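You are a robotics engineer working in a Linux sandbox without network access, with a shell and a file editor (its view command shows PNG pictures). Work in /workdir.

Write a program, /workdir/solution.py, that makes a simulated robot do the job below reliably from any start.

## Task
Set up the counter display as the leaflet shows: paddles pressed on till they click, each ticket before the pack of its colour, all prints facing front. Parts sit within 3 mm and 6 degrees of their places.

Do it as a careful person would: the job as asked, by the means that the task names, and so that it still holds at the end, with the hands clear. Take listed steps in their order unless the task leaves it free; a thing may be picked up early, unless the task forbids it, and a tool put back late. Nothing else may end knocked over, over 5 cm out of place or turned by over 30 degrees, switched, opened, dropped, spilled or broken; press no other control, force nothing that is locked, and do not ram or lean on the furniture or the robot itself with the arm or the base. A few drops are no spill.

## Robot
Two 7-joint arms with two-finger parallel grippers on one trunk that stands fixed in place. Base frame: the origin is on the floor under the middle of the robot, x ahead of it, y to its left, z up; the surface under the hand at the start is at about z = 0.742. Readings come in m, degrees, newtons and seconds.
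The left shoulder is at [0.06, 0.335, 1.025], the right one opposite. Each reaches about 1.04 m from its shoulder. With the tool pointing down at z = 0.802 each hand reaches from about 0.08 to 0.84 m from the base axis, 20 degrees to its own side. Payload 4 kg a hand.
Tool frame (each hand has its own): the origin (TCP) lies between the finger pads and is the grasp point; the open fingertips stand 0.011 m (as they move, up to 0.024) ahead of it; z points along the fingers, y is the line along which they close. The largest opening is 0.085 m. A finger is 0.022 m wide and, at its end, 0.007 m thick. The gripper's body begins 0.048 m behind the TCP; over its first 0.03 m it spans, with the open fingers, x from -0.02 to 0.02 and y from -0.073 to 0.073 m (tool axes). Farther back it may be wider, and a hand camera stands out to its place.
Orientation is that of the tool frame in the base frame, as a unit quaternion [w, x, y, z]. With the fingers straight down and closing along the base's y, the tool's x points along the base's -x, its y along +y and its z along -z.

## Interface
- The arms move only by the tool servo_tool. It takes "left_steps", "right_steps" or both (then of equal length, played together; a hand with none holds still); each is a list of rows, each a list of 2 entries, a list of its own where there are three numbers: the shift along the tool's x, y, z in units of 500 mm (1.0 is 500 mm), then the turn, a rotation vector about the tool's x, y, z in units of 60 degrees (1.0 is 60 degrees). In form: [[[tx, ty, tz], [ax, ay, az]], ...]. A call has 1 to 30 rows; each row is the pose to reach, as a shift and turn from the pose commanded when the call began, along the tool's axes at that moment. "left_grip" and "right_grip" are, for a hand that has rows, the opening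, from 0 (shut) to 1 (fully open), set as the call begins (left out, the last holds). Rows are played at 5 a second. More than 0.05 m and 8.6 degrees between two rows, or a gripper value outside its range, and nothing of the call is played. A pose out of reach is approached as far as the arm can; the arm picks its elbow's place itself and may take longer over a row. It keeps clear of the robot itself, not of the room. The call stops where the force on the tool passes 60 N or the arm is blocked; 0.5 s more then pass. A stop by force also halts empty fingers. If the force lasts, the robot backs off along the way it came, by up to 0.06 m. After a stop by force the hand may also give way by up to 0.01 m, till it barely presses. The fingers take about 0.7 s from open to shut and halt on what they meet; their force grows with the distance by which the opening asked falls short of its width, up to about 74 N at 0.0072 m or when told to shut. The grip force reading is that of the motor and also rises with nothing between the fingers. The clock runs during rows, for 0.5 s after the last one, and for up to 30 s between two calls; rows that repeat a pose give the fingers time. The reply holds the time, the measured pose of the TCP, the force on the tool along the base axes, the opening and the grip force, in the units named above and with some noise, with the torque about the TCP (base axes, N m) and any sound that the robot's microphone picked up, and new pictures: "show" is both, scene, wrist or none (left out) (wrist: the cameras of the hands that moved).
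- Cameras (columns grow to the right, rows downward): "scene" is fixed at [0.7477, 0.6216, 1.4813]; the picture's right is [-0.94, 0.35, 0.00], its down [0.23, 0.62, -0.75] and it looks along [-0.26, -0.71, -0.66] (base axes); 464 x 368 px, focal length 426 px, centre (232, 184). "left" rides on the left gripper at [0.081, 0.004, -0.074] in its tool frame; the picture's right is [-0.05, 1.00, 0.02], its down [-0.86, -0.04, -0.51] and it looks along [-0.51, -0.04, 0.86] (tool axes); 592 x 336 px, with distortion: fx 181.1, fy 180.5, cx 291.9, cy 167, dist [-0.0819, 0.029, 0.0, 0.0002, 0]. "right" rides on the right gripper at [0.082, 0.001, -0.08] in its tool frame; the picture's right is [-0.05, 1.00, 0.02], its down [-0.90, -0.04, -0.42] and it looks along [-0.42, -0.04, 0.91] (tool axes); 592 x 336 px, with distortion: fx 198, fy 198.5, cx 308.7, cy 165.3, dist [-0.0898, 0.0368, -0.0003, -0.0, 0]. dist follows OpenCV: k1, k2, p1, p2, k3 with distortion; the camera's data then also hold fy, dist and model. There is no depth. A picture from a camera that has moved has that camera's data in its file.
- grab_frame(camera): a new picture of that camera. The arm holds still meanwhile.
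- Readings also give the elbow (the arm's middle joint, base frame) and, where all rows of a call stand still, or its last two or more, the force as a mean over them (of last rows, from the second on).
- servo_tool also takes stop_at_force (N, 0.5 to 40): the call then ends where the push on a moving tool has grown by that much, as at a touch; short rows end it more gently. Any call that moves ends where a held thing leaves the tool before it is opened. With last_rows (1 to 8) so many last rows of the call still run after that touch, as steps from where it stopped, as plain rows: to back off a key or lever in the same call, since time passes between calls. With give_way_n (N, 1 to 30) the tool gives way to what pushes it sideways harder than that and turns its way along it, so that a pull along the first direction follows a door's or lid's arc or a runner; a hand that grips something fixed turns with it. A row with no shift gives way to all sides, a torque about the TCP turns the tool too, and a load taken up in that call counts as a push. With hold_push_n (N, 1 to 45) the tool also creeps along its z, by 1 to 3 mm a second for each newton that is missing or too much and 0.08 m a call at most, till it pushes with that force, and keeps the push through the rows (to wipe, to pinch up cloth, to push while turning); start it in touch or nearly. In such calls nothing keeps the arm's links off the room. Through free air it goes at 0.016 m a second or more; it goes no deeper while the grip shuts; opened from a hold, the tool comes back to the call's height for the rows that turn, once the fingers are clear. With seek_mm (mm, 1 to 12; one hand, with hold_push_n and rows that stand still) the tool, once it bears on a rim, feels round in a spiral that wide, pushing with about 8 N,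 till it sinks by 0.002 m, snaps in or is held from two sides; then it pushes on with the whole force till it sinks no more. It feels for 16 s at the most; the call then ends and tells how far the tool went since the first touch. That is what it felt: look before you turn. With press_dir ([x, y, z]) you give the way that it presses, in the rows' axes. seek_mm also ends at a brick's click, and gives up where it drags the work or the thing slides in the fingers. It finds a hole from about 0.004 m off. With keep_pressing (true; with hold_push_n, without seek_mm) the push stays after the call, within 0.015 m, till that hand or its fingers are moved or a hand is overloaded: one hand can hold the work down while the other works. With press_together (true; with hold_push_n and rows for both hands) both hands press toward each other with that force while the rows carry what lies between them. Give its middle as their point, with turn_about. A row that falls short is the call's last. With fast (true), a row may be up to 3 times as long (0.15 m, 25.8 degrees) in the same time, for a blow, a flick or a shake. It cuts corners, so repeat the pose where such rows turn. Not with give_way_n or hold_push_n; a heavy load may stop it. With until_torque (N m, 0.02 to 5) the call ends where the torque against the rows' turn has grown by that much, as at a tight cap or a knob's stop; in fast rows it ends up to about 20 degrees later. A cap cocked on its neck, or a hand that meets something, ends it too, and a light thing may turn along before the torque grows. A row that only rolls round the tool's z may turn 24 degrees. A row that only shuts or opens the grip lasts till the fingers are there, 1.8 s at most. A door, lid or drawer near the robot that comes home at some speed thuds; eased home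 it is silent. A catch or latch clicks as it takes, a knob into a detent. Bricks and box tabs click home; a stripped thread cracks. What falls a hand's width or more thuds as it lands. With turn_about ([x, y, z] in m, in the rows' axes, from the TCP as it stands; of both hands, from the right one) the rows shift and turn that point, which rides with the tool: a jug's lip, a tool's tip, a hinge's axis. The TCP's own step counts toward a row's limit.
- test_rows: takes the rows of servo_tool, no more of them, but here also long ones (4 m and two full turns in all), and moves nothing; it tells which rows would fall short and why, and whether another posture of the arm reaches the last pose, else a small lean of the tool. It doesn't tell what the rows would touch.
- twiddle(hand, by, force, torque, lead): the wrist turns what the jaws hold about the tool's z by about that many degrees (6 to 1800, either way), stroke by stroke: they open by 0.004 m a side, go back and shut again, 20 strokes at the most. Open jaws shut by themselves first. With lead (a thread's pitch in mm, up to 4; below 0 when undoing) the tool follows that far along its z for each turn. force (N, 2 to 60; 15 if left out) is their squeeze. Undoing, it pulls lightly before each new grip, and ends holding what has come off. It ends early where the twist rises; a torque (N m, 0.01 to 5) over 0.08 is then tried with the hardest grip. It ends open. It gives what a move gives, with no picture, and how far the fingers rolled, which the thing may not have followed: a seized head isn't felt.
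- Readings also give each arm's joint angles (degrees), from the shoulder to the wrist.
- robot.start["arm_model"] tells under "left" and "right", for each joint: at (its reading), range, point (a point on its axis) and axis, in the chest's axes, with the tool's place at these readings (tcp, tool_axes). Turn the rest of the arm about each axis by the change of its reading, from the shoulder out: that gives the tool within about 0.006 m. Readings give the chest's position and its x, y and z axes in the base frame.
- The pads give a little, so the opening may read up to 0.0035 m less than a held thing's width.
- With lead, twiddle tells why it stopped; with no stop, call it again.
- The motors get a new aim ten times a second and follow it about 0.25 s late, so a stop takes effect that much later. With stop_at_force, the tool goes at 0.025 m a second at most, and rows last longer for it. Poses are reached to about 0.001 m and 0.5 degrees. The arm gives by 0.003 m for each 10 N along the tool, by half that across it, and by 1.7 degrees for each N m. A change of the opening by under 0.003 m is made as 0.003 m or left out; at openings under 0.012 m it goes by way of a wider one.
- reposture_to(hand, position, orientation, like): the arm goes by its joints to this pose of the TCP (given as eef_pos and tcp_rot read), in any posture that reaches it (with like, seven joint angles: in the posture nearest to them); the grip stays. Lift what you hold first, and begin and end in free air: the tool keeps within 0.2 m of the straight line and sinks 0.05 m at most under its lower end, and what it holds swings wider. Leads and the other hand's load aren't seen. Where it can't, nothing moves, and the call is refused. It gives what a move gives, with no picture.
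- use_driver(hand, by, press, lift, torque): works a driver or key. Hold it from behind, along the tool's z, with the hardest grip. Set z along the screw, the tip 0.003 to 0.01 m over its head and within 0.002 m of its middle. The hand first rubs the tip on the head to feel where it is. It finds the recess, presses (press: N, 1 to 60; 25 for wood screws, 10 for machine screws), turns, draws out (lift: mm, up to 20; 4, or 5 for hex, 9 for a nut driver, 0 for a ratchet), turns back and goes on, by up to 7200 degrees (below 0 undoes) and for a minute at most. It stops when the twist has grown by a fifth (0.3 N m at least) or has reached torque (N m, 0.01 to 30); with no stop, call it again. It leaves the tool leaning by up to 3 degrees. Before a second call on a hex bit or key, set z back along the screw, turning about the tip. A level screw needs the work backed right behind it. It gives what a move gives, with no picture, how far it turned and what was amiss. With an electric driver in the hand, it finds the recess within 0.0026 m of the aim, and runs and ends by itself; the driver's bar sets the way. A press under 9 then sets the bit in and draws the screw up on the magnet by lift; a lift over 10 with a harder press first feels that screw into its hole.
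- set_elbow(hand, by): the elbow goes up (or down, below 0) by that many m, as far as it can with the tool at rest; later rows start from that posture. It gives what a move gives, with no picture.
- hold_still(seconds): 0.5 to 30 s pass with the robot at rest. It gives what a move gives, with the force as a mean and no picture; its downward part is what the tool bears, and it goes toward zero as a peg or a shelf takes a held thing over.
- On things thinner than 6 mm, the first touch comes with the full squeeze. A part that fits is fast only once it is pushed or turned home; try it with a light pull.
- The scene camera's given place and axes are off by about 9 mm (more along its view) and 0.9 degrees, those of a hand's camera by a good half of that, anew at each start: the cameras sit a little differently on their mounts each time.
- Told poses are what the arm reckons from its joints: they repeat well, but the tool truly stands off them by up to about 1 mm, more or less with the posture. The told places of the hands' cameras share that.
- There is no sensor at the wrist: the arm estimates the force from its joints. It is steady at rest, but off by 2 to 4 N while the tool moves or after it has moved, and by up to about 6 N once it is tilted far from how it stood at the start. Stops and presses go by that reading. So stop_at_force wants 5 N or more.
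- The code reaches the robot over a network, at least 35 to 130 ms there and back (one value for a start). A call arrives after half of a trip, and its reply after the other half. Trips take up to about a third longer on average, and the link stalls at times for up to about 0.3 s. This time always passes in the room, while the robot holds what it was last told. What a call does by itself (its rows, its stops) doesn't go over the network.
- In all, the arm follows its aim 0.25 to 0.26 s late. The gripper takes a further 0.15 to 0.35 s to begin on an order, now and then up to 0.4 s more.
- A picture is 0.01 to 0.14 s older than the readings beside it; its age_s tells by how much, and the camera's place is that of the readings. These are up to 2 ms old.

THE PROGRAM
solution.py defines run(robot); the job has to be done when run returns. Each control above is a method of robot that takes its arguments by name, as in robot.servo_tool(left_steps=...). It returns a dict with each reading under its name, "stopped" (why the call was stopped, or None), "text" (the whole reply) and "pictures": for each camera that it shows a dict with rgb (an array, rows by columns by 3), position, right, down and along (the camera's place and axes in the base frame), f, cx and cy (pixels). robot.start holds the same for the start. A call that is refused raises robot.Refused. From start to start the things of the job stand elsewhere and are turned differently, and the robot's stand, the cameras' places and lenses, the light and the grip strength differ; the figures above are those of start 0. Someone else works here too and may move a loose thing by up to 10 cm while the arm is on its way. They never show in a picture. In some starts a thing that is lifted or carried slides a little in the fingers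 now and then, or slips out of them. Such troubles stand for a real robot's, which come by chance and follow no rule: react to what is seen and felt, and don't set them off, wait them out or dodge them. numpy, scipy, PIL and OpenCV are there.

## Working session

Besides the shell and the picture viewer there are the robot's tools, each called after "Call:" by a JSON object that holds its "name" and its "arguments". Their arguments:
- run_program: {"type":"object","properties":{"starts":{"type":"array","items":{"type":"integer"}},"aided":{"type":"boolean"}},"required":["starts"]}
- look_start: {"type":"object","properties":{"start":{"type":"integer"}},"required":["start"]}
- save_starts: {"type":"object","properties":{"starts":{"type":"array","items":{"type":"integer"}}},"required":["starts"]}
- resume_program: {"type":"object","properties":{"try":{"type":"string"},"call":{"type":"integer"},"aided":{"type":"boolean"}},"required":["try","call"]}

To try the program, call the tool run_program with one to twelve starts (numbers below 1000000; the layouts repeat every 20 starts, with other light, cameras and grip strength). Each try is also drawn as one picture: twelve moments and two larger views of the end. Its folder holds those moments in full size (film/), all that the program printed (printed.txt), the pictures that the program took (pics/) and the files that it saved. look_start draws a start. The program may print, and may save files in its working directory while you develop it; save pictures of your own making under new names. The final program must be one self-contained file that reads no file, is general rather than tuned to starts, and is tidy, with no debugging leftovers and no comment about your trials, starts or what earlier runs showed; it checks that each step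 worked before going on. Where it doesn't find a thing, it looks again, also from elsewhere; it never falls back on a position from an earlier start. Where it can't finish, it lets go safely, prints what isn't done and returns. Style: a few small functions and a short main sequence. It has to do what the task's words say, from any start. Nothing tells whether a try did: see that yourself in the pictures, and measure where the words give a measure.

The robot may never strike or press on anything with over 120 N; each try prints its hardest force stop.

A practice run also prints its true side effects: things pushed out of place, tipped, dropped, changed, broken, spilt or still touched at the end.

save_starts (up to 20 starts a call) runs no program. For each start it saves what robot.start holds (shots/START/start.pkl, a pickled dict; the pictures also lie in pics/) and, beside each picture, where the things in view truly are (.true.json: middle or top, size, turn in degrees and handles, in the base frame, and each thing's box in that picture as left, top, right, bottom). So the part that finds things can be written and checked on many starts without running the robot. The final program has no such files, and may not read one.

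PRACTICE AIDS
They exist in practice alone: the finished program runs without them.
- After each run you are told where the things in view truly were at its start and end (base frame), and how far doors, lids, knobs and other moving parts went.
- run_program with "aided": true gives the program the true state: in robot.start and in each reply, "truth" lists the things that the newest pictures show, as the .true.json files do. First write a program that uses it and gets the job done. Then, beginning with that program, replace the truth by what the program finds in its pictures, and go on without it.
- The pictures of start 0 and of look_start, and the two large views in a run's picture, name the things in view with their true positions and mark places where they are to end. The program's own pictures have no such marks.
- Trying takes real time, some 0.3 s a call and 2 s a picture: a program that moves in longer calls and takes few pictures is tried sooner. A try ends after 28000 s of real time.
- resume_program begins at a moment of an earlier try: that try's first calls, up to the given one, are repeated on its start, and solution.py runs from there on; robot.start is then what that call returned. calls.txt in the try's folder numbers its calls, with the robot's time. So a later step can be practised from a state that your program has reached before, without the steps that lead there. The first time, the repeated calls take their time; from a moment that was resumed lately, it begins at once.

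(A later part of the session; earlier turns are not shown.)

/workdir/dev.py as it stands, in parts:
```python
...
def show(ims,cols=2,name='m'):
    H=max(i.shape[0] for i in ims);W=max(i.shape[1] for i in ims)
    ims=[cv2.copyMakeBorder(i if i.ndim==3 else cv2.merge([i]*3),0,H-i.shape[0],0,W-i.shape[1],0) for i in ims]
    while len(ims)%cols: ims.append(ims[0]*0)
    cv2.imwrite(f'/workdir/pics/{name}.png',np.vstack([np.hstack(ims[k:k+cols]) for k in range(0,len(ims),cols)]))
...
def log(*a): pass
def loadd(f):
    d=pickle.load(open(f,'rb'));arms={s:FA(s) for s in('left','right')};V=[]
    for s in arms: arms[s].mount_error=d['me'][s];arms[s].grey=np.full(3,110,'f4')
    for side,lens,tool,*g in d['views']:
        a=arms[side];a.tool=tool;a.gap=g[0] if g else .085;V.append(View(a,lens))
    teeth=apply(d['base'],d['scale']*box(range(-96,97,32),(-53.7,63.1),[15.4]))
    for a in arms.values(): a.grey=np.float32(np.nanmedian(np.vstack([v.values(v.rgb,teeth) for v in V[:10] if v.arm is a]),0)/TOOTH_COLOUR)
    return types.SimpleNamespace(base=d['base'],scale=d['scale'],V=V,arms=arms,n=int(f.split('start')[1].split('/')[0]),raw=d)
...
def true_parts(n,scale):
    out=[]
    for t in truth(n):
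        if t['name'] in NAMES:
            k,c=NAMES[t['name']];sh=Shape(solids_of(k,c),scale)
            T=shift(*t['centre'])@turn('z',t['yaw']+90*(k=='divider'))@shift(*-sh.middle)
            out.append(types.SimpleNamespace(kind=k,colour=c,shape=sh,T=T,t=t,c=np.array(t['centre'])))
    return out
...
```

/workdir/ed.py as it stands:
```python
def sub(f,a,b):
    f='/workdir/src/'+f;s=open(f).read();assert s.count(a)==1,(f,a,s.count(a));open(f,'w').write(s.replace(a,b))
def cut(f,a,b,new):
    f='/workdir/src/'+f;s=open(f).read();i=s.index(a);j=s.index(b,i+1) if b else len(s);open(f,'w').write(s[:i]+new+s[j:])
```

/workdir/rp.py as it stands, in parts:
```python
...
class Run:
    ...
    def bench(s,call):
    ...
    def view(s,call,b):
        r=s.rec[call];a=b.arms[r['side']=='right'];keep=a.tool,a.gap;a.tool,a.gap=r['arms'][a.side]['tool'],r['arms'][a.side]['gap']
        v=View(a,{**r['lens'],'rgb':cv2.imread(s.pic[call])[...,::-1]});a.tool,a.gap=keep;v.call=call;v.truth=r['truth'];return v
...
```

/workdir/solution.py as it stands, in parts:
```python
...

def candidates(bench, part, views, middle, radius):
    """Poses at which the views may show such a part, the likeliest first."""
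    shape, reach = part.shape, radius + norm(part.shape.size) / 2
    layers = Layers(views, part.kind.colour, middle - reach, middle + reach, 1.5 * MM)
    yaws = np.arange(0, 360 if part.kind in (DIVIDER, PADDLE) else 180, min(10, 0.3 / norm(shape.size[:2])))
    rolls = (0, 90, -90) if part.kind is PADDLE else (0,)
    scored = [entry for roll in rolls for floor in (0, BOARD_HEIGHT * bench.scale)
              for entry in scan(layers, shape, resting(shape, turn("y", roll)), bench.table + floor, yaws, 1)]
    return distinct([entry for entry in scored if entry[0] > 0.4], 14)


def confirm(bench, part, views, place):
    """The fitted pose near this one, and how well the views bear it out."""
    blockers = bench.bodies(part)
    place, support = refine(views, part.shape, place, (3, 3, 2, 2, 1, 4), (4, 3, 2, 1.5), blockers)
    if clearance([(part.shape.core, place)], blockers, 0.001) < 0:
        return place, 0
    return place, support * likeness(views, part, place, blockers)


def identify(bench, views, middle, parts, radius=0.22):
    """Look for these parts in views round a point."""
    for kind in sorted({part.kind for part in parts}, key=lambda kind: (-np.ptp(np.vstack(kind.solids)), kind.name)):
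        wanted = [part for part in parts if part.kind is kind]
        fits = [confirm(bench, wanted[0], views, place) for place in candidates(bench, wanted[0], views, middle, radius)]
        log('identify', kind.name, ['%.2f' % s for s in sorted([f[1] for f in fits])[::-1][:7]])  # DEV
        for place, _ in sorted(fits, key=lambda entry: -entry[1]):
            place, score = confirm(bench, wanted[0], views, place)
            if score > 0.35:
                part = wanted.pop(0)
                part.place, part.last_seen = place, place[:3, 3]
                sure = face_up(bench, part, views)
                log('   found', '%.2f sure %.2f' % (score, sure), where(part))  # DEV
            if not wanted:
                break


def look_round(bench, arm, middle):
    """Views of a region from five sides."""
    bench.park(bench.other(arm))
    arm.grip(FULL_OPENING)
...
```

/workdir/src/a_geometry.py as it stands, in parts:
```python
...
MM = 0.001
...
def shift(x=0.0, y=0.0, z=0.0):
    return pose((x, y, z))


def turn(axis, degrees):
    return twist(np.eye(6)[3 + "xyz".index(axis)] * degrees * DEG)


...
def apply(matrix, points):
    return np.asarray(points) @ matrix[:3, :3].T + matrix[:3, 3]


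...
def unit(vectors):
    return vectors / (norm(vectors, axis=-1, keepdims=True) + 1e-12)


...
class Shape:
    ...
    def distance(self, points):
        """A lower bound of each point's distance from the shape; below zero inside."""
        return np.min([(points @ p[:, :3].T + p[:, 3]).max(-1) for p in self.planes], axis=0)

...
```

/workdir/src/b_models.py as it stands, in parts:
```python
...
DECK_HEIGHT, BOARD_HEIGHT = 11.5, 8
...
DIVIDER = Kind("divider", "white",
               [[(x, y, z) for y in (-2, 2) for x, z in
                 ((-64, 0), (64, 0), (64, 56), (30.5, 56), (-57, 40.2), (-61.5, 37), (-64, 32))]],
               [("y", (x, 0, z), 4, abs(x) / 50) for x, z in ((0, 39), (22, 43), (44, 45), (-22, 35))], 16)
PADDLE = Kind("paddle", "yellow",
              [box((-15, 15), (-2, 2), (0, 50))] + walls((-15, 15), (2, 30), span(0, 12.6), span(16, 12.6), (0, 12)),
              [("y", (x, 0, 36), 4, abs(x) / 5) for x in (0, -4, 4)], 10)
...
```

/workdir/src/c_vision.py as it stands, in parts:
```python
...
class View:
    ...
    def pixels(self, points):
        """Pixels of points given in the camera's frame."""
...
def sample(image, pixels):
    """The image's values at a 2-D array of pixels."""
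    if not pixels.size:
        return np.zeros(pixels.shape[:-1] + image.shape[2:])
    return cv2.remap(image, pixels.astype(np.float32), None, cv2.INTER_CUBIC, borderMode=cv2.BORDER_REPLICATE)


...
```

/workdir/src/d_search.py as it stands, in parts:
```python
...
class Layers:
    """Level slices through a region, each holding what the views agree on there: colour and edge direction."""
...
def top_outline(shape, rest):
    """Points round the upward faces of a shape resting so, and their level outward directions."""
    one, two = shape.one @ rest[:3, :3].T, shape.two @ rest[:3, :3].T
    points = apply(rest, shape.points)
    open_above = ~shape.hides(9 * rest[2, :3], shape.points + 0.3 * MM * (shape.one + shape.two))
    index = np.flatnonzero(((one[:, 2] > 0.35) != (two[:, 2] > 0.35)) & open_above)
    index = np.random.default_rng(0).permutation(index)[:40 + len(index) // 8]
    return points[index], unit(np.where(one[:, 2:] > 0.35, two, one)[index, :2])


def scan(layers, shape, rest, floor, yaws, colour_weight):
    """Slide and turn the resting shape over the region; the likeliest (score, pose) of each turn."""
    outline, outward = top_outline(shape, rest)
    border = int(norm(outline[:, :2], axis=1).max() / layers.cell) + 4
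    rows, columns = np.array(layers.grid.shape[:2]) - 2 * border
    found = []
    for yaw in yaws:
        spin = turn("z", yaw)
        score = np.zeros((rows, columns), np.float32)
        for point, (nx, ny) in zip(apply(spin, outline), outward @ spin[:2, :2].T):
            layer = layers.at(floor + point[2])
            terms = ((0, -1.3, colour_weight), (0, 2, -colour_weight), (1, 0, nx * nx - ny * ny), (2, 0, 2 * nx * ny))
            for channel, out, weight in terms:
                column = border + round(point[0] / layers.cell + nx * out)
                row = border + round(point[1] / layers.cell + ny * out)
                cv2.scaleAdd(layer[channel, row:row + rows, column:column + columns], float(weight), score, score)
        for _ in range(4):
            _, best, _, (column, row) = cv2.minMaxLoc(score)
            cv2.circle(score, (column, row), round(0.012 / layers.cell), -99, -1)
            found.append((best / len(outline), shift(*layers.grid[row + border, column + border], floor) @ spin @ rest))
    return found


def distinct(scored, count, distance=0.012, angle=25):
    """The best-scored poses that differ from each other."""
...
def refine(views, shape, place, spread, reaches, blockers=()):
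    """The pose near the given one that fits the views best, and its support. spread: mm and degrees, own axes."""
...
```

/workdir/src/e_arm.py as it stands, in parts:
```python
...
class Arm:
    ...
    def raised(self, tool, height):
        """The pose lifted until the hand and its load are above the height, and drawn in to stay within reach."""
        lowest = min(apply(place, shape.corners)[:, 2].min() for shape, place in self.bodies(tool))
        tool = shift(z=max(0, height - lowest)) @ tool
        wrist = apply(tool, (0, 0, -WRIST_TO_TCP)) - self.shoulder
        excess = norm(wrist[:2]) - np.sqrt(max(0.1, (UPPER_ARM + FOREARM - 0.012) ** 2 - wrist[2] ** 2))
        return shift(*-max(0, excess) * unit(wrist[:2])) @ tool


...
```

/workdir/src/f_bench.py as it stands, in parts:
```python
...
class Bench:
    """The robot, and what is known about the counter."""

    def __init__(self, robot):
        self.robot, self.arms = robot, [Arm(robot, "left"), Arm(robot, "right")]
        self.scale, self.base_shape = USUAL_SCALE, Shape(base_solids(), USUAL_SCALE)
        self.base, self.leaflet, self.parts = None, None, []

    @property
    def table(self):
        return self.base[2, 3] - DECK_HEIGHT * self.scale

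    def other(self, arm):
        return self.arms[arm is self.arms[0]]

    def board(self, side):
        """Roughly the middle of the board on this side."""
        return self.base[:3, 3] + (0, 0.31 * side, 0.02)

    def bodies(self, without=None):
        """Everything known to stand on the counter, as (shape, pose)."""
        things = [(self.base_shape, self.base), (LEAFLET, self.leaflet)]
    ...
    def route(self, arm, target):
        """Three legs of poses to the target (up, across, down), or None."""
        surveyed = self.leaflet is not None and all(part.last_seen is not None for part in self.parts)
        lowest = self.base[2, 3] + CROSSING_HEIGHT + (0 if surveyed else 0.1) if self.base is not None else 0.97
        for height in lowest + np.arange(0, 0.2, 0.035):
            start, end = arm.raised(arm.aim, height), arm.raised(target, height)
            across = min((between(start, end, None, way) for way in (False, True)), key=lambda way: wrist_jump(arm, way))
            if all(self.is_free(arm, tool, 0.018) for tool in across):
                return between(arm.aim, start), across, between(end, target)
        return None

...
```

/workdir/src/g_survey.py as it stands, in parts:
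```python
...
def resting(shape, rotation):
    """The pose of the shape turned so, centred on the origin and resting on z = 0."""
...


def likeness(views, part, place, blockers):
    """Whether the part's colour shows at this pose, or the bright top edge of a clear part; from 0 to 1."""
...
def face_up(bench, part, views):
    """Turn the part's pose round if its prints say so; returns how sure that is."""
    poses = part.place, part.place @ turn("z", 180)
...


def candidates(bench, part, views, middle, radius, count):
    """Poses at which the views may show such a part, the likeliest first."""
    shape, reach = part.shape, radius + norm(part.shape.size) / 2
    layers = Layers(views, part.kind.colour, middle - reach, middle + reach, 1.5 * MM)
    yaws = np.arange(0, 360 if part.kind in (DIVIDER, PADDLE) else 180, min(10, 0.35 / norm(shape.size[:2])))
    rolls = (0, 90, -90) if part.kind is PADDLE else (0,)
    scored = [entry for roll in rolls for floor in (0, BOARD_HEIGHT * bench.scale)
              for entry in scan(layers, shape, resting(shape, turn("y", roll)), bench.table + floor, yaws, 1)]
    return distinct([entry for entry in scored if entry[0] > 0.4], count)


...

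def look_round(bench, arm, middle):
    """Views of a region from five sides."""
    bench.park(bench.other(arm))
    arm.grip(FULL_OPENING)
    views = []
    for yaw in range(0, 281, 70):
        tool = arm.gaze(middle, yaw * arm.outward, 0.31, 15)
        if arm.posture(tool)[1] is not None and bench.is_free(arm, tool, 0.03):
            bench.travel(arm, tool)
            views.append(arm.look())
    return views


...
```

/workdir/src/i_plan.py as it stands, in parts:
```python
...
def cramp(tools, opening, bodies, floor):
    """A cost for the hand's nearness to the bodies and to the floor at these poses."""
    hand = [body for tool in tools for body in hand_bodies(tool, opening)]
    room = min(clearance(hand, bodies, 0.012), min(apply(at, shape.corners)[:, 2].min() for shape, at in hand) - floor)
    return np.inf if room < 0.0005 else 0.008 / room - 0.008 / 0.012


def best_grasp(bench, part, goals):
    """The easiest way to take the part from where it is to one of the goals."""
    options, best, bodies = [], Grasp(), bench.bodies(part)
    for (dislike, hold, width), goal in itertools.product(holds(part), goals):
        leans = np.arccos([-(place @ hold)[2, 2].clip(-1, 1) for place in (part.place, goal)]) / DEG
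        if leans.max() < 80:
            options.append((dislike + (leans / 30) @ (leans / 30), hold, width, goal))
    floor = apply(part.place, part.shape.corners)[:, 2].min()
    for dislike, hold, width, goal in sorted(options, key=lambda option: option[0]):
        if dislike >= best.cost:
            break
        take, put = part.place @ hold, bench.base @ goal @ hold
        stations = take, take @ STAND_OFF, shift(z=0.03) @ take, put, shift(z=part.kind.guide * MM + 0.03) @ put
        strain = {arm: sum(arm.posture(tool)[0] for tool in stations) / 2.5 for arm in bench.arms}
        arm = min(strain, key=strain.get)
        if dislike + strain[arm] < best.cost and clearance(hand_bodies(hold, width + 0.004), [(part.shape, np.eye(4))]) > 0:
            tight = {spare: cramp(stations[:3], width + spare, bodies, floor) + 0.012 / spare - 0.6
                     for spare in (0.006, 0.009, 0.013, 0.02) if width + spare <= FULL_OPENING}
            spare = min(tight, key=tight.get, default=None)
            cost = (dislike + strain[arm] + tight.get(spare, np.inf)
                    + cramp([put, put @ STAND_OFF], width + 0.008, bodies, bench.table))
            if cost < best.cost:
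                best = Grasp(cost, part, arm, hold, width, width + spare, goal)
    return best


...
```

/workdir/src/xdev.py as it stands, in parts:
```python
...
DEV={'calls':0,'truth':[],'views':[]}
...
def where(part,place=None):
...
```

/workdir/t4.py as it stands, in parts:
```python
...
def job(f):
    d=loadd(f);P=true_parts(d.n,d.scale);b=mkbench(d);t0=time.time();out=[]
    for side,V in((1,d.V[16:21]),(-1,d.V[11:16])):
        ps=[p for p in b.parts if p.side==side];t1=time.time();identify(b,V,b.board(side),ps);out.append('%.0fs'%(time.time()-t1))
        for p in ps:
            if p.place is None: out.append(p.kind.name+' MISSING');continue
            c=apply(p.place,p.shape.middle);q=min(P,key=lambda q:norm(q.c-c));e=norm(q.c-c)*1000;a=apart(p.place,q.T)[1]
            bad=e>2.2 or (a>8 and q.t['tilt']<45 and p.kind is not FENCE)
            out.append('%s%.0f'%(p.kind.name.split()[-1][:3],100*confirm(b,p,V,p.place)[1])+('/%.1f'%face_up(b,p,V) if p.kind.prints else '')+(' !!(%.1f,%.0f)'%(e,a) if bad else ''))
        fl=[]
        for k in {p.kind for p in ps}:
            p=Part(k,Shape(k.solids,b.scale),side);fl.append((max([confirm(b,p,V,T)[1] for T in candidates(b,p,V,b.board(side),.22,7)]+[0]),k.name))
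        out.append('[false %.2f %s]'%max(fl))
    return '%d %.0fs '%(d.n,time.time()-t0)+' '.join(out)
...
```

```bash
cd /workdir && python - <<'E'
from ed import *
cut('d_search.py','    index = np.random','def scan','''    outward = unit(np.where(one[:, 2:] > 0.35, two, one)[:, :2])
    sides = np.unique(np.where(one[:, 2:] > 0.35, shape.two, shape.one)[index].round(), axis=0, return_inverse=True)[1]
    groups = [index[sides.ravel() == side] for side in np.unique(sides)]
    index = np.concatenate([group[np.linspace(0, len(group) - 0.01, np.clip(len(group), 7, 24)).astype(int)]
                            for group in groups])
    return points[index], outward[index]


''')
cut('g_survey.py','def candidates','def look_round','''def candidates(bench, part, views, middle, radius):
    """Poses at which the views may show such a part, the likeliest first."""
    shape, reach = part.shape, radius + norm(part.shape.size) / 2
    layers = Layers(views, part.kind.colour, middle - reach, middle + reach, 1.5 * MM)
    yaws = np.arange(0, 360 if part.kind in (DIVIDER, PADDLE) else 180, min(10, 0.3 / norm(shape.size[:2])))
    rolls = (0, 90, -90) if part.kind is PADDLE else (0,)
    scored = [entry for roll in rolls for floor in bench.floors
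              for entry in scan(layers, shape, resting(shape, turn("y", roll)), floor, yaws, 1)]
    return distinct([entry for entry in scored if entry[0] > 0.35], 50)


def overlaps(shape, place, bodies):
    inside = apply(place, shape.filling)
    return any((body.distance(apply(inv(at), inside)) < MM).mean() > 0.25 for body, at in bodies)


def confirm(bench, part, views, place, spread=(2, 2, 0.3, 1, 0.3, 3)):
    """The fitted pose of a resting part near this one, and how well the views bear it out."""
    bodies = bench.bodies(part)
    blockers = bodies + [(part.holder, place)] * bool(part.shape.size[1] < 0.01 and place[2, 2] > 0.9)
    place, support = refine(views, part.shape, place, spread, (4, 3, 2, 1.5), blockers)
    return place, 0 if overlaps(part.shape, place, bodies) else support * likeness(views, part, place, blockers)


def identify(bench, views, middle, parts, radius=0.22):
    """Look for these parts in views round a point, the largest first."""
    places = {}
    for part in sorted(parts, key=lambda part: -norm(part.shape.size)):
        if part.kind not in places:
            places[part.kind] = candidates(bench, part, views, middle, radius)
        free = (place for place in places[part.kind] if not overlaps(part.shape, place, bench.bodies()))
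        fits = [confirm(bench, part, views, shift(z=floor - lowest([(part.shape, place)])) @ place)
                for place in itertools.islice(free, 2) for floor in bench.floors]
        place, score = max(fits, key=lambda entry: entry[1], default=(None, 0))
        if score > 0.5:
            part.place, part.last_seen = place, place[:3, 3]
            sure = face_up(bench, part, views)
            log('   found', part.kind.name, '%.2f sure %.2f' % (score, sure), where(part))  # DEV
        else:  # DEV
            log('   NOT found', part.kind.name, '%.2f' % score)  # DEV


''')
open('src/a_geometry.py','a').write('''

def lowest(bodies):
    return min(apply(place, shape.corners)[:, 2].min() for shape, place in bodies)
''')
sub('e_arm.py','''        lowest = min(apply(place, shape.corners)[:, 2].min() for shape, place in self.bodies(tool))
        tool = shift(z=max(0, height - lowest)) @ tool''','''        tool = shift(z=max(0, height - lowest(self.bodies(tool)))) @ tool''')
sub('f_bench.py','''    def other(''','''    @property
    def floors(self):
        """The heights at which loose parts may stand."""
        return self.table + BOARD_HEIGHT * self.scale, self.table

    def other(''')
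sub('f_bench.py','lowest = self.base','least = self.base');sub('f_bench.py','in lowest +','in least +')
sub('i_plan.py','min(apply(at, shape.corners)[:, 2].min() for shape, at in hand)','lowest(hand)')
sub('i_plan.py','apply(part.place, part.shape.corners)[:, 2].min()','lowest([(part.shape, part.place)])')
E
sed -i 's/for T in candidates(b,p,V,b.board(side),.22,7)\]/for T in [T for T in candidates(b,p,V,b.board(side),.22) if not overlaps(p.shape,T,b.bodies())][:3]]/' t4.py
export OMP_NUM_THREADS=1 OPENBLAS_NUM_THREADS=1; time python t4.py
```

```text
1 22s 6s div97 div96 div95 div94 pad86 pad87 pad83 fen95 [false 0.47 paddle] 6s pac89/1.0 pac93/0.9 pac90/0.9 tic83/1.5 tic78/1.3 tic83/1.5 sig89/1.4 [false 0.00 sign]
2 23s 7s div94 div93 div93 div92 pad84 pad83 pad81 fen86 !!(3.3,1) [false 0.28 divider] 6s pac91/0.7 pac92/0.7 pac91/0.8 tic89/0.6 tic81/0.0 !!(1.5,179) tic85/1.5 !!(2.2,1) sig83/1.9 [false 0.05 orange pack]
4 24s 7s div93 !!(2.3,1) div93 div90 div90 pad79 pad79 pad78 !!(2.3,1) fen88 !!(5.1,1) [false 0.35 paddle] 6s pac87/0.8 pac92/0.8 pac83/0.8 tic89/0.5 tic87/0.6 tic88/0.2 sig83/2.1 [false 0.06 orange ticket]
5 23s 6s div76 div71 div72 div64 pad81 pad81 pad80 fen81 [false 0.18 divider] 6s pac87/1.4 pac86/1.0 pac89/1.3 tic65/1.5 tic79/0.9 !!(8.0,0) tic76/0.5 !!(7.9,0) sig84/1.3 [false 0.30 blue ticket]
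6 24s 7s div93 div95 div95 div92 pad87 pad82 pad78 fen92 !!(6.5,1) [false 0.29 paddle] 6s pac90/1.3 pac89/1.1 pac88/1.3 tic75/1.0 tic77/1.0 tic76/0.7 sig81/1.5 [false 0.00 sign]
9 23s 7s div94 div93 div92 div92 pad85 pad84 pad82 fen91 [false 0.29 divider] 6s pac87/1.3 pac89/1.3 pac91/1.2 tic82/2.0 tic77/1.0 tic71/1.6 sig83/1.5 [false 0.03 blue ticket]
10 23s 6s div93 div94 div87 div86 pad86 pad85 pad74 fen86 [false 0.16 paddle] 6s pac86/0.7 pac87/0.8 pac88/1.2 tic76/1.1 tic65/0.4 tic67/0.5 sig79/1.4 [false 0.00 orange pack]
11 23s 6s div95 div94 div94 div94 pad88 pad87 pad87 fen93 [false 0.53 paddle] 6s pac87/1.0 pac95/0.9 pac89/0.8 tic86/1.0 tic74/1.1 tic80/0.3 sig85/1.4 [false 0.16 blue ticket]
13 24s 7s div94 div94 div95 div92 pad90 pad89 pad83 fen95 [false 0.00 paddle] 6s pac77/0.7 pac81/0.7 pac80/1.1 tic72/0.4 tic68/0.5 tic69/0.4 sig69/2.0 [false 0.44 orange ticket]
16 25s 7s div93 div94 div93 div92 pad84 pad81 pad78 fen93 [false 0.24 divider] 6s pac80/0.7 pac87/0.9 pac84/0.6 tic85/0.4 tic70/0.8 tic86/0.6 sig70/2.4 [false 0.01 sign]
17 23s 7s div95 div94 div94 div92 pad87 pad85 pad83 fen93 [false 0.21 divider] 6s pac96/1.0 pac93/1.1 pac93/0.8 tic87/0.5 tic77/1.0 tic76/0.5 sig83/1.5 [false 0.00 sign]
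18 24s 7s div93 div91 div93 div90 pad80 pad79 pad76 fen71 [false 0.35 divider] 6s pac89/1.6 pac91/1.0 pac93/1.7 tic67/0.7 tic77/0.7 tic77/0.8 sig80/1.4 [false 0.26 blue ticket]
real	2m25.052s
user	4m41.345s
sys	0m2.817s
```

```bash
cd /workdir && cat > t3.py <<'E'
from rp import *
ims=[]
for n,cs in(('009_start9',(114,)),('009_start0',(113,))):
    R=Run(n)
    for c in cs:
        b=R.bench(c);v=R.view(c,b);q=[q for q in true_parts(int(n[9:]),b.scale) if q.kind=='fence'][0]
        g=np.stack(np.meshgrid(np.arange(130,-130,-1/6),[2],np.arange(42,-4,-1/6),indexing='ij'),-1)[:,0].transpose(1,0,2)*b.scale
        im=sample(v.rgb,v.pixels(apply(inv(v.camera)@q.T,g))).clip(0,255).astype('u1')[...,::-1].copy();im[36::60,::60]=(0,0,255);im[37::60,::60]=(0,0,255);ims.append(im)
for n in(4,5,17):
    d=loadd(f'cal/000_start{n}/data.pkl');q=[q for q in true_parts(n,d.scale) if q.kind=='fence'][0];v=d.V[16]
    g=np.stack(np.meshgrid(np.arange(130,-130,-1/6),[2],np.arange(42,-4,-1/6),indexing='ij'),-1)[:,0].transpose(1,0,2)*d.scale
    im=sample(v.rgb,v.pixels(apply(inv(v.camera)@q.T,g))).clip(0,255).astype('u1')[...,::-1].copy();im[36::60,::60]=(0,0,255);im[37::60,::60]=(0,0,255);ims.append(im)
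show(ims,1)
E
python t3.py
```

```text
(no output)
```

View /workdir/pics/m.png

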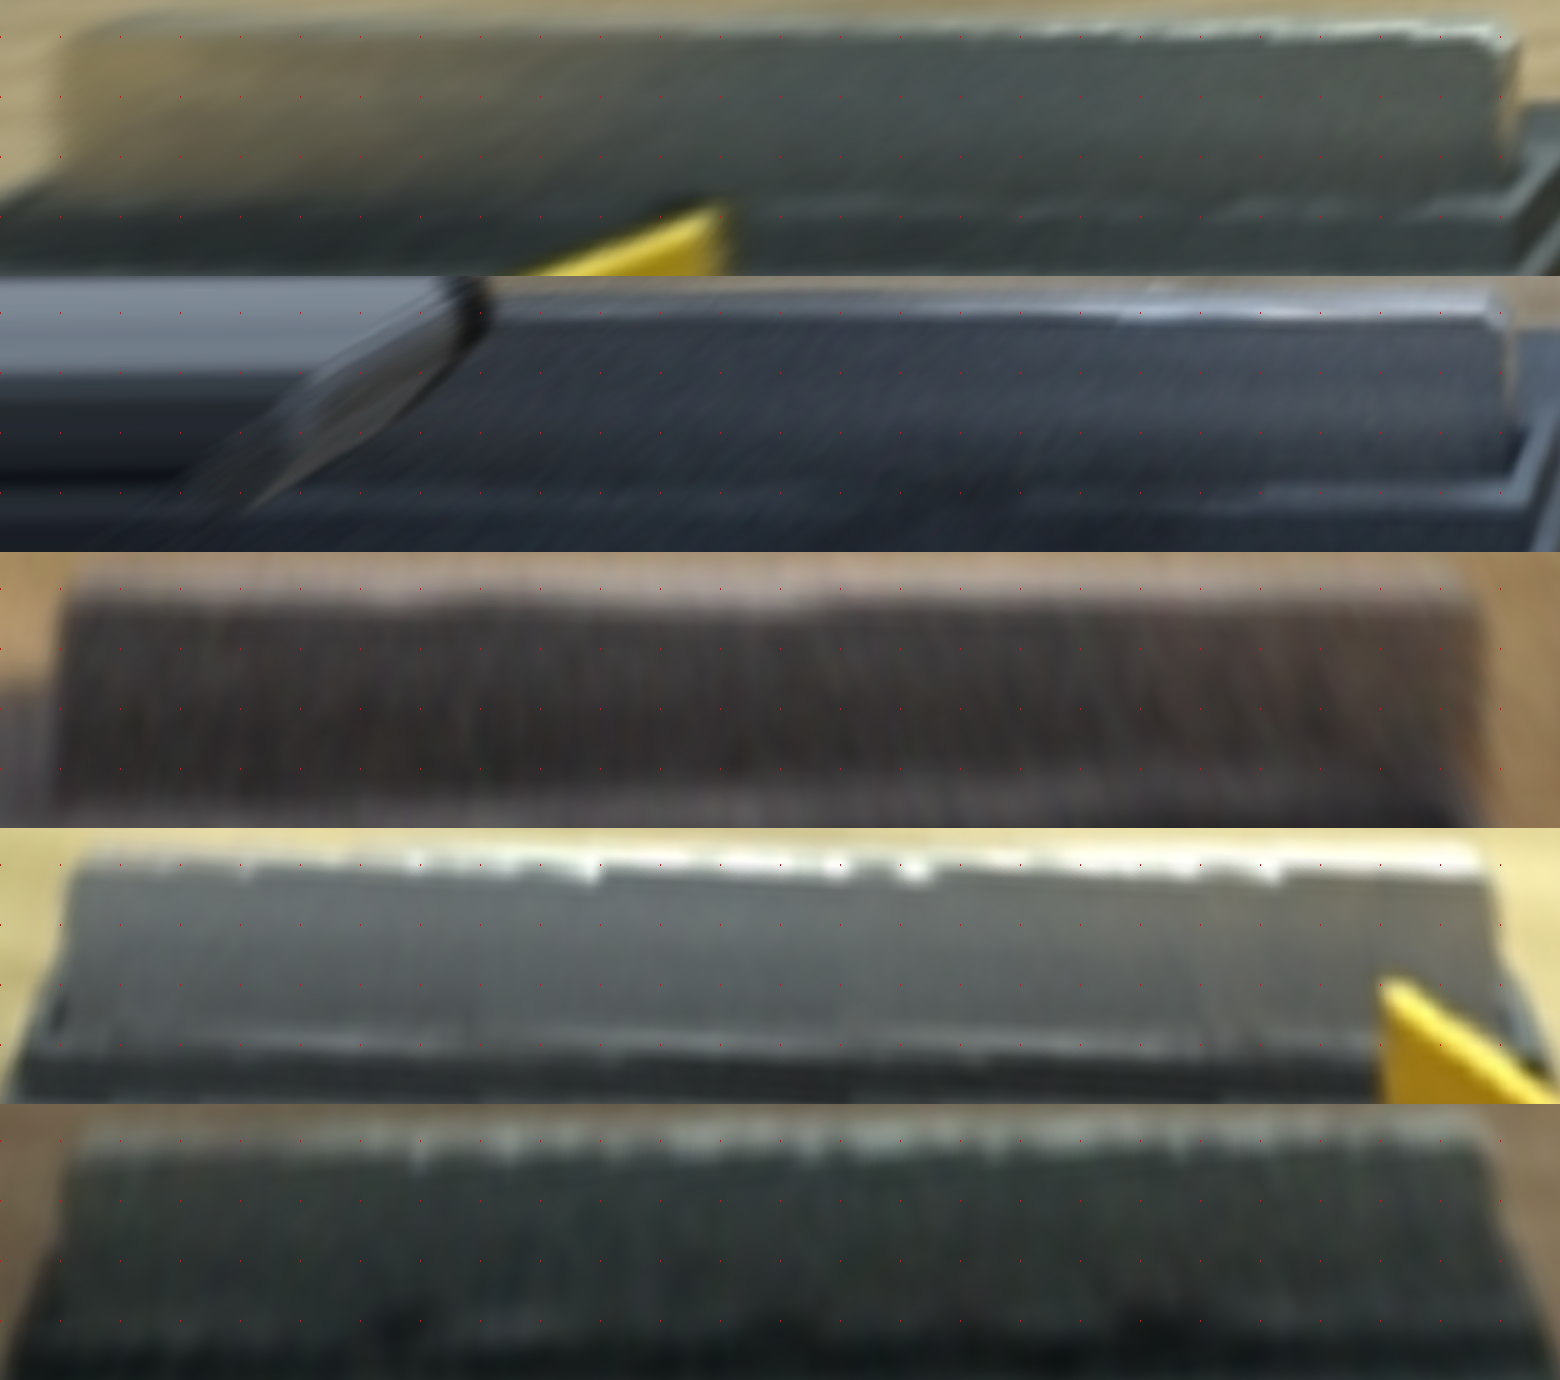

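```bash
cd /workdir && ls && cat mk.sh && wc -l src/*
```

```text
cal
dev.py
ed.py
mk.sh
old
pics
recal.py
rp.py
runs
sh.py
shots
solution.py
src
src_v1
start0
t3.py
t4.py
tr.py
#!/bin/sh
cd /workdir; cat src/[a-w]_*.py src/xdev.py $1 > solution.py; python -c "import solution"
  151 src/a_geometry.py
   97 src/b_models.py
  140 src/c_vision.py
  103 src/d_search.py
  140 src/e_arm.py
  105 src/f_bench.py
  111 src/g_survey.py
  126 src/h_setup.py
  102 src/i_plan.py
  135 src/j_handle.py
   31 src/xdev.py
 1241 total
```

```bash
cd /workdir && cat src/a_geometry.py src/b_models.py
```

```text
"""Sets up the counter display: dividers, paddles, fence, packs, tickets and header sign."""
import itertools
from dataclasses import dataclass
from functools import cached_property, lru_cache

import cv2
import numpy as np
from numpy.linalg import inv, norm
from scipy.optimize import least_squares
from scipy.spatial import ConvexHull
from scipy.spatial.transform import Rotation

MM = 0.001
DEG = np.pi / 180


# ---------------------------------------------------------------- poses (4 x 4 matrices)

def pose(position=(0, 0, 0), rotation=None):
    matrix = np.eye(4)
    matrix[:3, 3] = position
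    if rotation is not None:
        matrix[:3, :3] = rotation
    return matrix


def shift(x=0.0, y=0.0, z=0.0):
    return pose((x, y, z))


def turn(axis, degrees):
    return twist(np.eye(6)[3 + "xyz".index(axis)] * degrees * DEG)


def twist(six):
    """The pose given by a shift and a rotation vector."""
    return pose(six[:3], cv2.Rodrigues(np.array(six[3:6], float))[0])


def rotvec(matrix):
    return Rotation.from_matrix(matrix[:3, :3]).as_rotvec()


def apply(matrix, points):
    return np.asarray(points) @ matrix[:3, :3].T + matrix[:3, 3]


def heading(matrix):
    return np.arctan2(matrix[1, 0], matrix[0, 0]) / DEG


def apart(a, b):
    """Distance (m) and angle (degrees) between two poses."""
    return norm(a[:3, 3] - b[:3, 3]), norm(rotvec(inv(a) @ b)) / DEG


def unit(vectors):
    return vectors / (norm(vectors, axis=-1, keepdims=True) + 1e-12)


DOWN = turn("y", 180)


# ---------------------------------------------------------------- shapes

def box(xs, ys, zs):
    return np.array(list(itertools.product(xs, ys, zs)), float)


def span(middle, size):
    return middle - size / 2, middle + size / 2


def rod(x, y, radius, zs):
    angles = np.arange(16) * np.pi / 8
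    return np.array([(x + radius * np.cos(a), y + radius * np.sin(a), z) for a in angles for z in zs])


def walls(outer_x, outer_y, inner_x, inner_y, zs):
    """Four boxes round a rectangular hole."""
    return ([box(outer_x, ys, zs) for ys in zip(outer_y, inner_y)]
            + [box(xs, inner_y, zs) for xs in zip(outer_x, inner_x)])


class Shape:
    """A union of convex solids, with sample points along the edges that can show."""

    def __init__(self, solids, scale, step=2.5 * MM):
        self.scale, self.solids = scale, [np.asarray(solid, float) * scale for solid in solids]
        self.corners = np.vstack(self.solids)
        self.low, self.high = self.corners.min(0), self.corners.max(0)
        self.middle, self.size = (self.low + self.high) / 2, self.high - self.low
        hulls = [ConvexHull(solid) for solid in self.solids]
        self.planes = [np.unique(hull.equations.round(7), axis=0) for hull in hulls]
        samples = np.array([sample for hull in hulls for sample in self.edge_samples(hull, step)])
        point, _, one, two = samples.transpose(1, 0, 2)
        past_one = self.distance(point + 0.2 * MM * (one - 0.5 * two)) < 0
        past_two = self.distance(point + 0.2 * MM * (two - 0.5 * one)) < 0
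        past_both = self.distance(point + 0.2 * MM * (one + two)) < 0
        shows = np.where(past_both, past_one != past_two, past_one == past_two)
        self.points, self.tangents, self.one, self.two = samples[shows].transpose(1, 0, 2)

    @cached_property
    def filling(self):
        """Points scattered through the shape's inside."""
        points = np.random.default_rng(0).uniform(self.low, self.high, (2000, 3))
        return points[self.distance(points) < -MM][:100]

    @staticmethod
    def edge_samples(hull, step):
        for face, neighbours in enumerate(hull.neighbors):
            for corner, other in enumerate(neighbours):
                one, two = hull.equations[[face, other], :3]
                if other > face and one @ two < 0.9999:
                    a, b = hull.points[np.delete(hull.simplices[face], corner)]
                    count = max(1, round(norm(b - a) / step))
                    for k in range(count):
                        yield a + (b - a) * (k + 0.5) / count, (b - a) / count, one, two

    def distance(self, points):
        """A lower bound of each point's distance from the shape; below zero inside."""
        return np.min([(points @ p[:, :3].T + p[:, 3]).max(-1) for p in self.planes], axis=0)

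    def hides(self, eye, points):
        """Which of the points the shape hides from the eye."""
        rays = eye - points
        hidden = np.zeros(len(points), bool)
        near = np.flatnonzero(norm(np.cross(unit(rays), self.middle - points), axis=1) < norm(self.size) / 2)
        for planes in self.planes if len(near) else ():
            start = planes[:, :3] @ points[near].T + planes[:, 3:] + 0.03 * MM
            rate = planes[:, :3] @ rays[near].T + 1e-12
            crossing = -start / rate
            hidden[near] |= (np.where(rate < 0, crossing, 0).max(0, initial=0)
                             < np.where(rate > 0, crossing, 1).min(0, initial=1))
        return hidden


def clearance(ones, others, enough=0.06):
    """The least distance between two lists of (shape, pose), up to enough."""
    least = enough
    for (a, at_a), (b, at_b) in itertools.product(ones, others):
        if norm(apply(at_a, a.middle) - apply(at_b, b.middle)) - (norm(a.size) + norm(b.size)) / 2 < least:
            relative = inv(at_a) @ at_b
            for shape, points in ((a, apply(relative, b.points)), (b, apply(inv(relative), a.points))):
                near = points[(abs(points - shape.middle) - shape.size / 2).max(1) < least]
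                least = min(least, shape.distance(near).min()) if len(near) else least
    return least


def lowest(bodies):
    return min(apply(place, shape.corners)[:, 2].min() for shape, place in bodies)


# ---------------------------------------------------------------- the kit and the hand, in mm
# Each part stands on z = 0 and is gripped along y; its front is -y. The kit's scale is measured.

PACKS = {"orange": (55, 20, 82), "green": (86, 40, 78), "blue": (54, 48, 85)}
SLOT_PITCH, FIRST_SLOT = 32, -112
DIVIDER_Y, FENCE_Y, TICKET_Y, SIGN_Y, PACK_FRONT_Y = 4.7, -65.8, -91.8, 87.1, -47.0
DECK_HEIGHT, BOARD_HEIGHT = 11.5, 8
POSTS = (-80, 80)
TOOTH_COLOUR = (0.93, 1, 1.05)


@dataclass(eq=False)
class Kind:
    name: str
    colour: str
    solids: list
    grips: list         # (closing axis, point between the pads, width, how much it is disliked)
    guide: float        # height of what guides it into its seat
    prints: tuple = ()  # patches (xs, y, zs, 1 if printed over and -1 if plain)
    squeeze: float = 0.008


def pack(colour):
    width, depth, height = PACKS[colour]
    middle, band, code = span(0, 0.4 * width), span(0.93 * height, 4), span(0.23 * height, 14)
    grips = [("y", (0, 0, height - 14), depth, 0), ("x", (0, 0, height - 14), width, 3)]
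    prints = (middle, -depth / 2, band, 1), (middle, depth / 2, band, -1), (middle, depth / 2, code, 1)
    return Kind(f"{colour} pack", colour, [box(span(0, width), span(0, depth), (0, height))], grips, 52, prints, 0.002)


def ticket(colour):
    prints = ((-16, 16), -1.6, (17, 28), 1), ((-16, 16), 1.6, (17, 28), -1)
    return Kind(f"{colour} ticket", colour, [box((-23, 23), (-1.6, 1.6), (0, 44))], [("y", (0, 0, 35), 3.2, 0)], 14, prints)


DIVIDER = Kind("divider", "white",
               [[(x, y, z) for y in (-2, 2) for x, z in
                 ((-64, 0), (64, 0), (64, 56), (30.5, 56), (-57, 40.2), (-61.5, 37), (-64, 32))]],
               [("y", (x, 0, z), 4, abs(x) / 50) for x, z in ((0, 39), (22, 43), (44, 45), (-22, 35))], 16)
PADDLE = Kind("paddle", "yellow",
              [box((-15, 15), (-2, 2), (0, 50))] + walls((-15, 15), (2, 30), span(0, 12.6), span(16, 12.6), (0, 12)),
              [("y", (x, 0, 36), 4, abs(x) / 5) for x in (0, -4, 4)], 10)
FENCE = Kind("fence", "white", [box((-120, 120), (-2, 2), (0, 36))],
             [("y", (x, 0, 26), 4, abs(x) / 50) for x in (0, -80, 80)], 16)
SIGN = Kind("sign", "red", [box((-110, 110), (-2, 2), (100, 162))] + [rod(x, 0, 3.7, (0, 100)) for x in POSTS],
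            [("y", (x, 0, 142), 4, abs(x) / 50) for x in (0, -40, 40, -80, 80)] + [("x", (x, 0, 72), 8, 6) for x in POSTS],
            28, (((-65, 65), -2, (130, 150), 1), ((-65, 65), 2, (130, 150), -1)))
LEAFLET_FACE = shift(z=3 * MM) @ turn("x", -30)
LEAFLET = Shape([apply(LEAFLET_FACE, box((-210, 210), (0, 1), (0, 300)) * MM)], 1, 6 * MM)
PLAN_PANEL = (105, 198), (38, 62)


def lanes(order):
    """For packs in this order: the dividers' x, and each lane's colour, middle x and stud y."""
    widths = [SLOT_PITCH * np.ceil(PACKS[colour][0] / SLOT_PITCH) for colour in order]
    borders = FIRST_SLOT + np.cumsum([0] + widths)
    return borders, [(colour, border + width / 2, PACKS[colour][1] - 27.75)
                     for colour, border, width in zip(order, borders, widths)]


def base_solids(order=()):
    slots = [span(FIRST_SLOT + SLOT_PITCH * k, 7.2) for k in range(8)]
    teeth = np.r_[-124.6, np.ravel(slots), 124.6].reshape(-1, 2)
    solids = [box((-134.5, 134.5), (-99.7, 99.7), (-9, 0))]
    solids += [box(xs, ys, (0, 15.4)) for xs in teeth for ys in ((-58.6, -48.8), (58.2, 68))]
    solids += walls(span(0, 251.5), (-72.3, -58.6), span(0, 242.4), span(FENCE_Y, 6.5), (0, 14.6))
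    solids += [rod(x, SIGN_Y, 8.85, (0, 28.1)) for x in POSTS]
    for _, x, stud_y in lanes(order)[1]:
        solids += walls(span(x, 55.6), span(TICKET_Y, 11.9), span(x, 49), span(TICKET_Y, 5.8), (0, 13.4))
        solids.append(box(span(x, 11.2), span(stud_y, 11.2), (0, 8.8)))
    return solids


def fingertip(gap):
    """How far the fingertips stand ahead of the TCP at this opening."""
    return np.sqrt(0.0575 ** 2 - (gap / 2 - 0.0057) ** 2) - 0.033


@lru_cache(None)
def hand_shape(gap):
    """Fingers, palm, camera and wrist in the tool's frame."""
    y, z = gap / 2 / MM, fingertip(gap) / MM
    finger = [box((-11, 11), (y, y + 7.5), (z - 38, z)),
              np.r_[box((-8, 8), (y + 6, y + 9), [z - 14]), box((-8, 8), (y + 2, y + 14), (z - 38, z - 20))],
              np.r_[box((-19.5, 19.5), (y + 1, y + 14), [z - 39]), box((-19.5, 19.5), (6, 20), [-78])],
              np.r_[box((-14, 14), (y + 14, y + 31), [z - 45]), box((-14, 14), (45, 70), [-72 - y / 3])]]
    body = [box((-32, 32), (-40, 40), (-140, -63)), box((-65, 70), (-50, 50), (-310, -125))]
    return Shape(finger + [solid * (1, -1, 1) for solid in finger] + body, MM, 8 * MM)


CAMERA_HOUSING = Shape([box((55, 112), (-30, 30), (-115, -60)), box((40, 112), (-48, 48), (-210, -115))], MM, 8 * MM)


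def hand_bodies(tool, gap):
    return [(hand_shape(round(gap, 3)), tool), (CAMERA_HOUSING, tool)]
```

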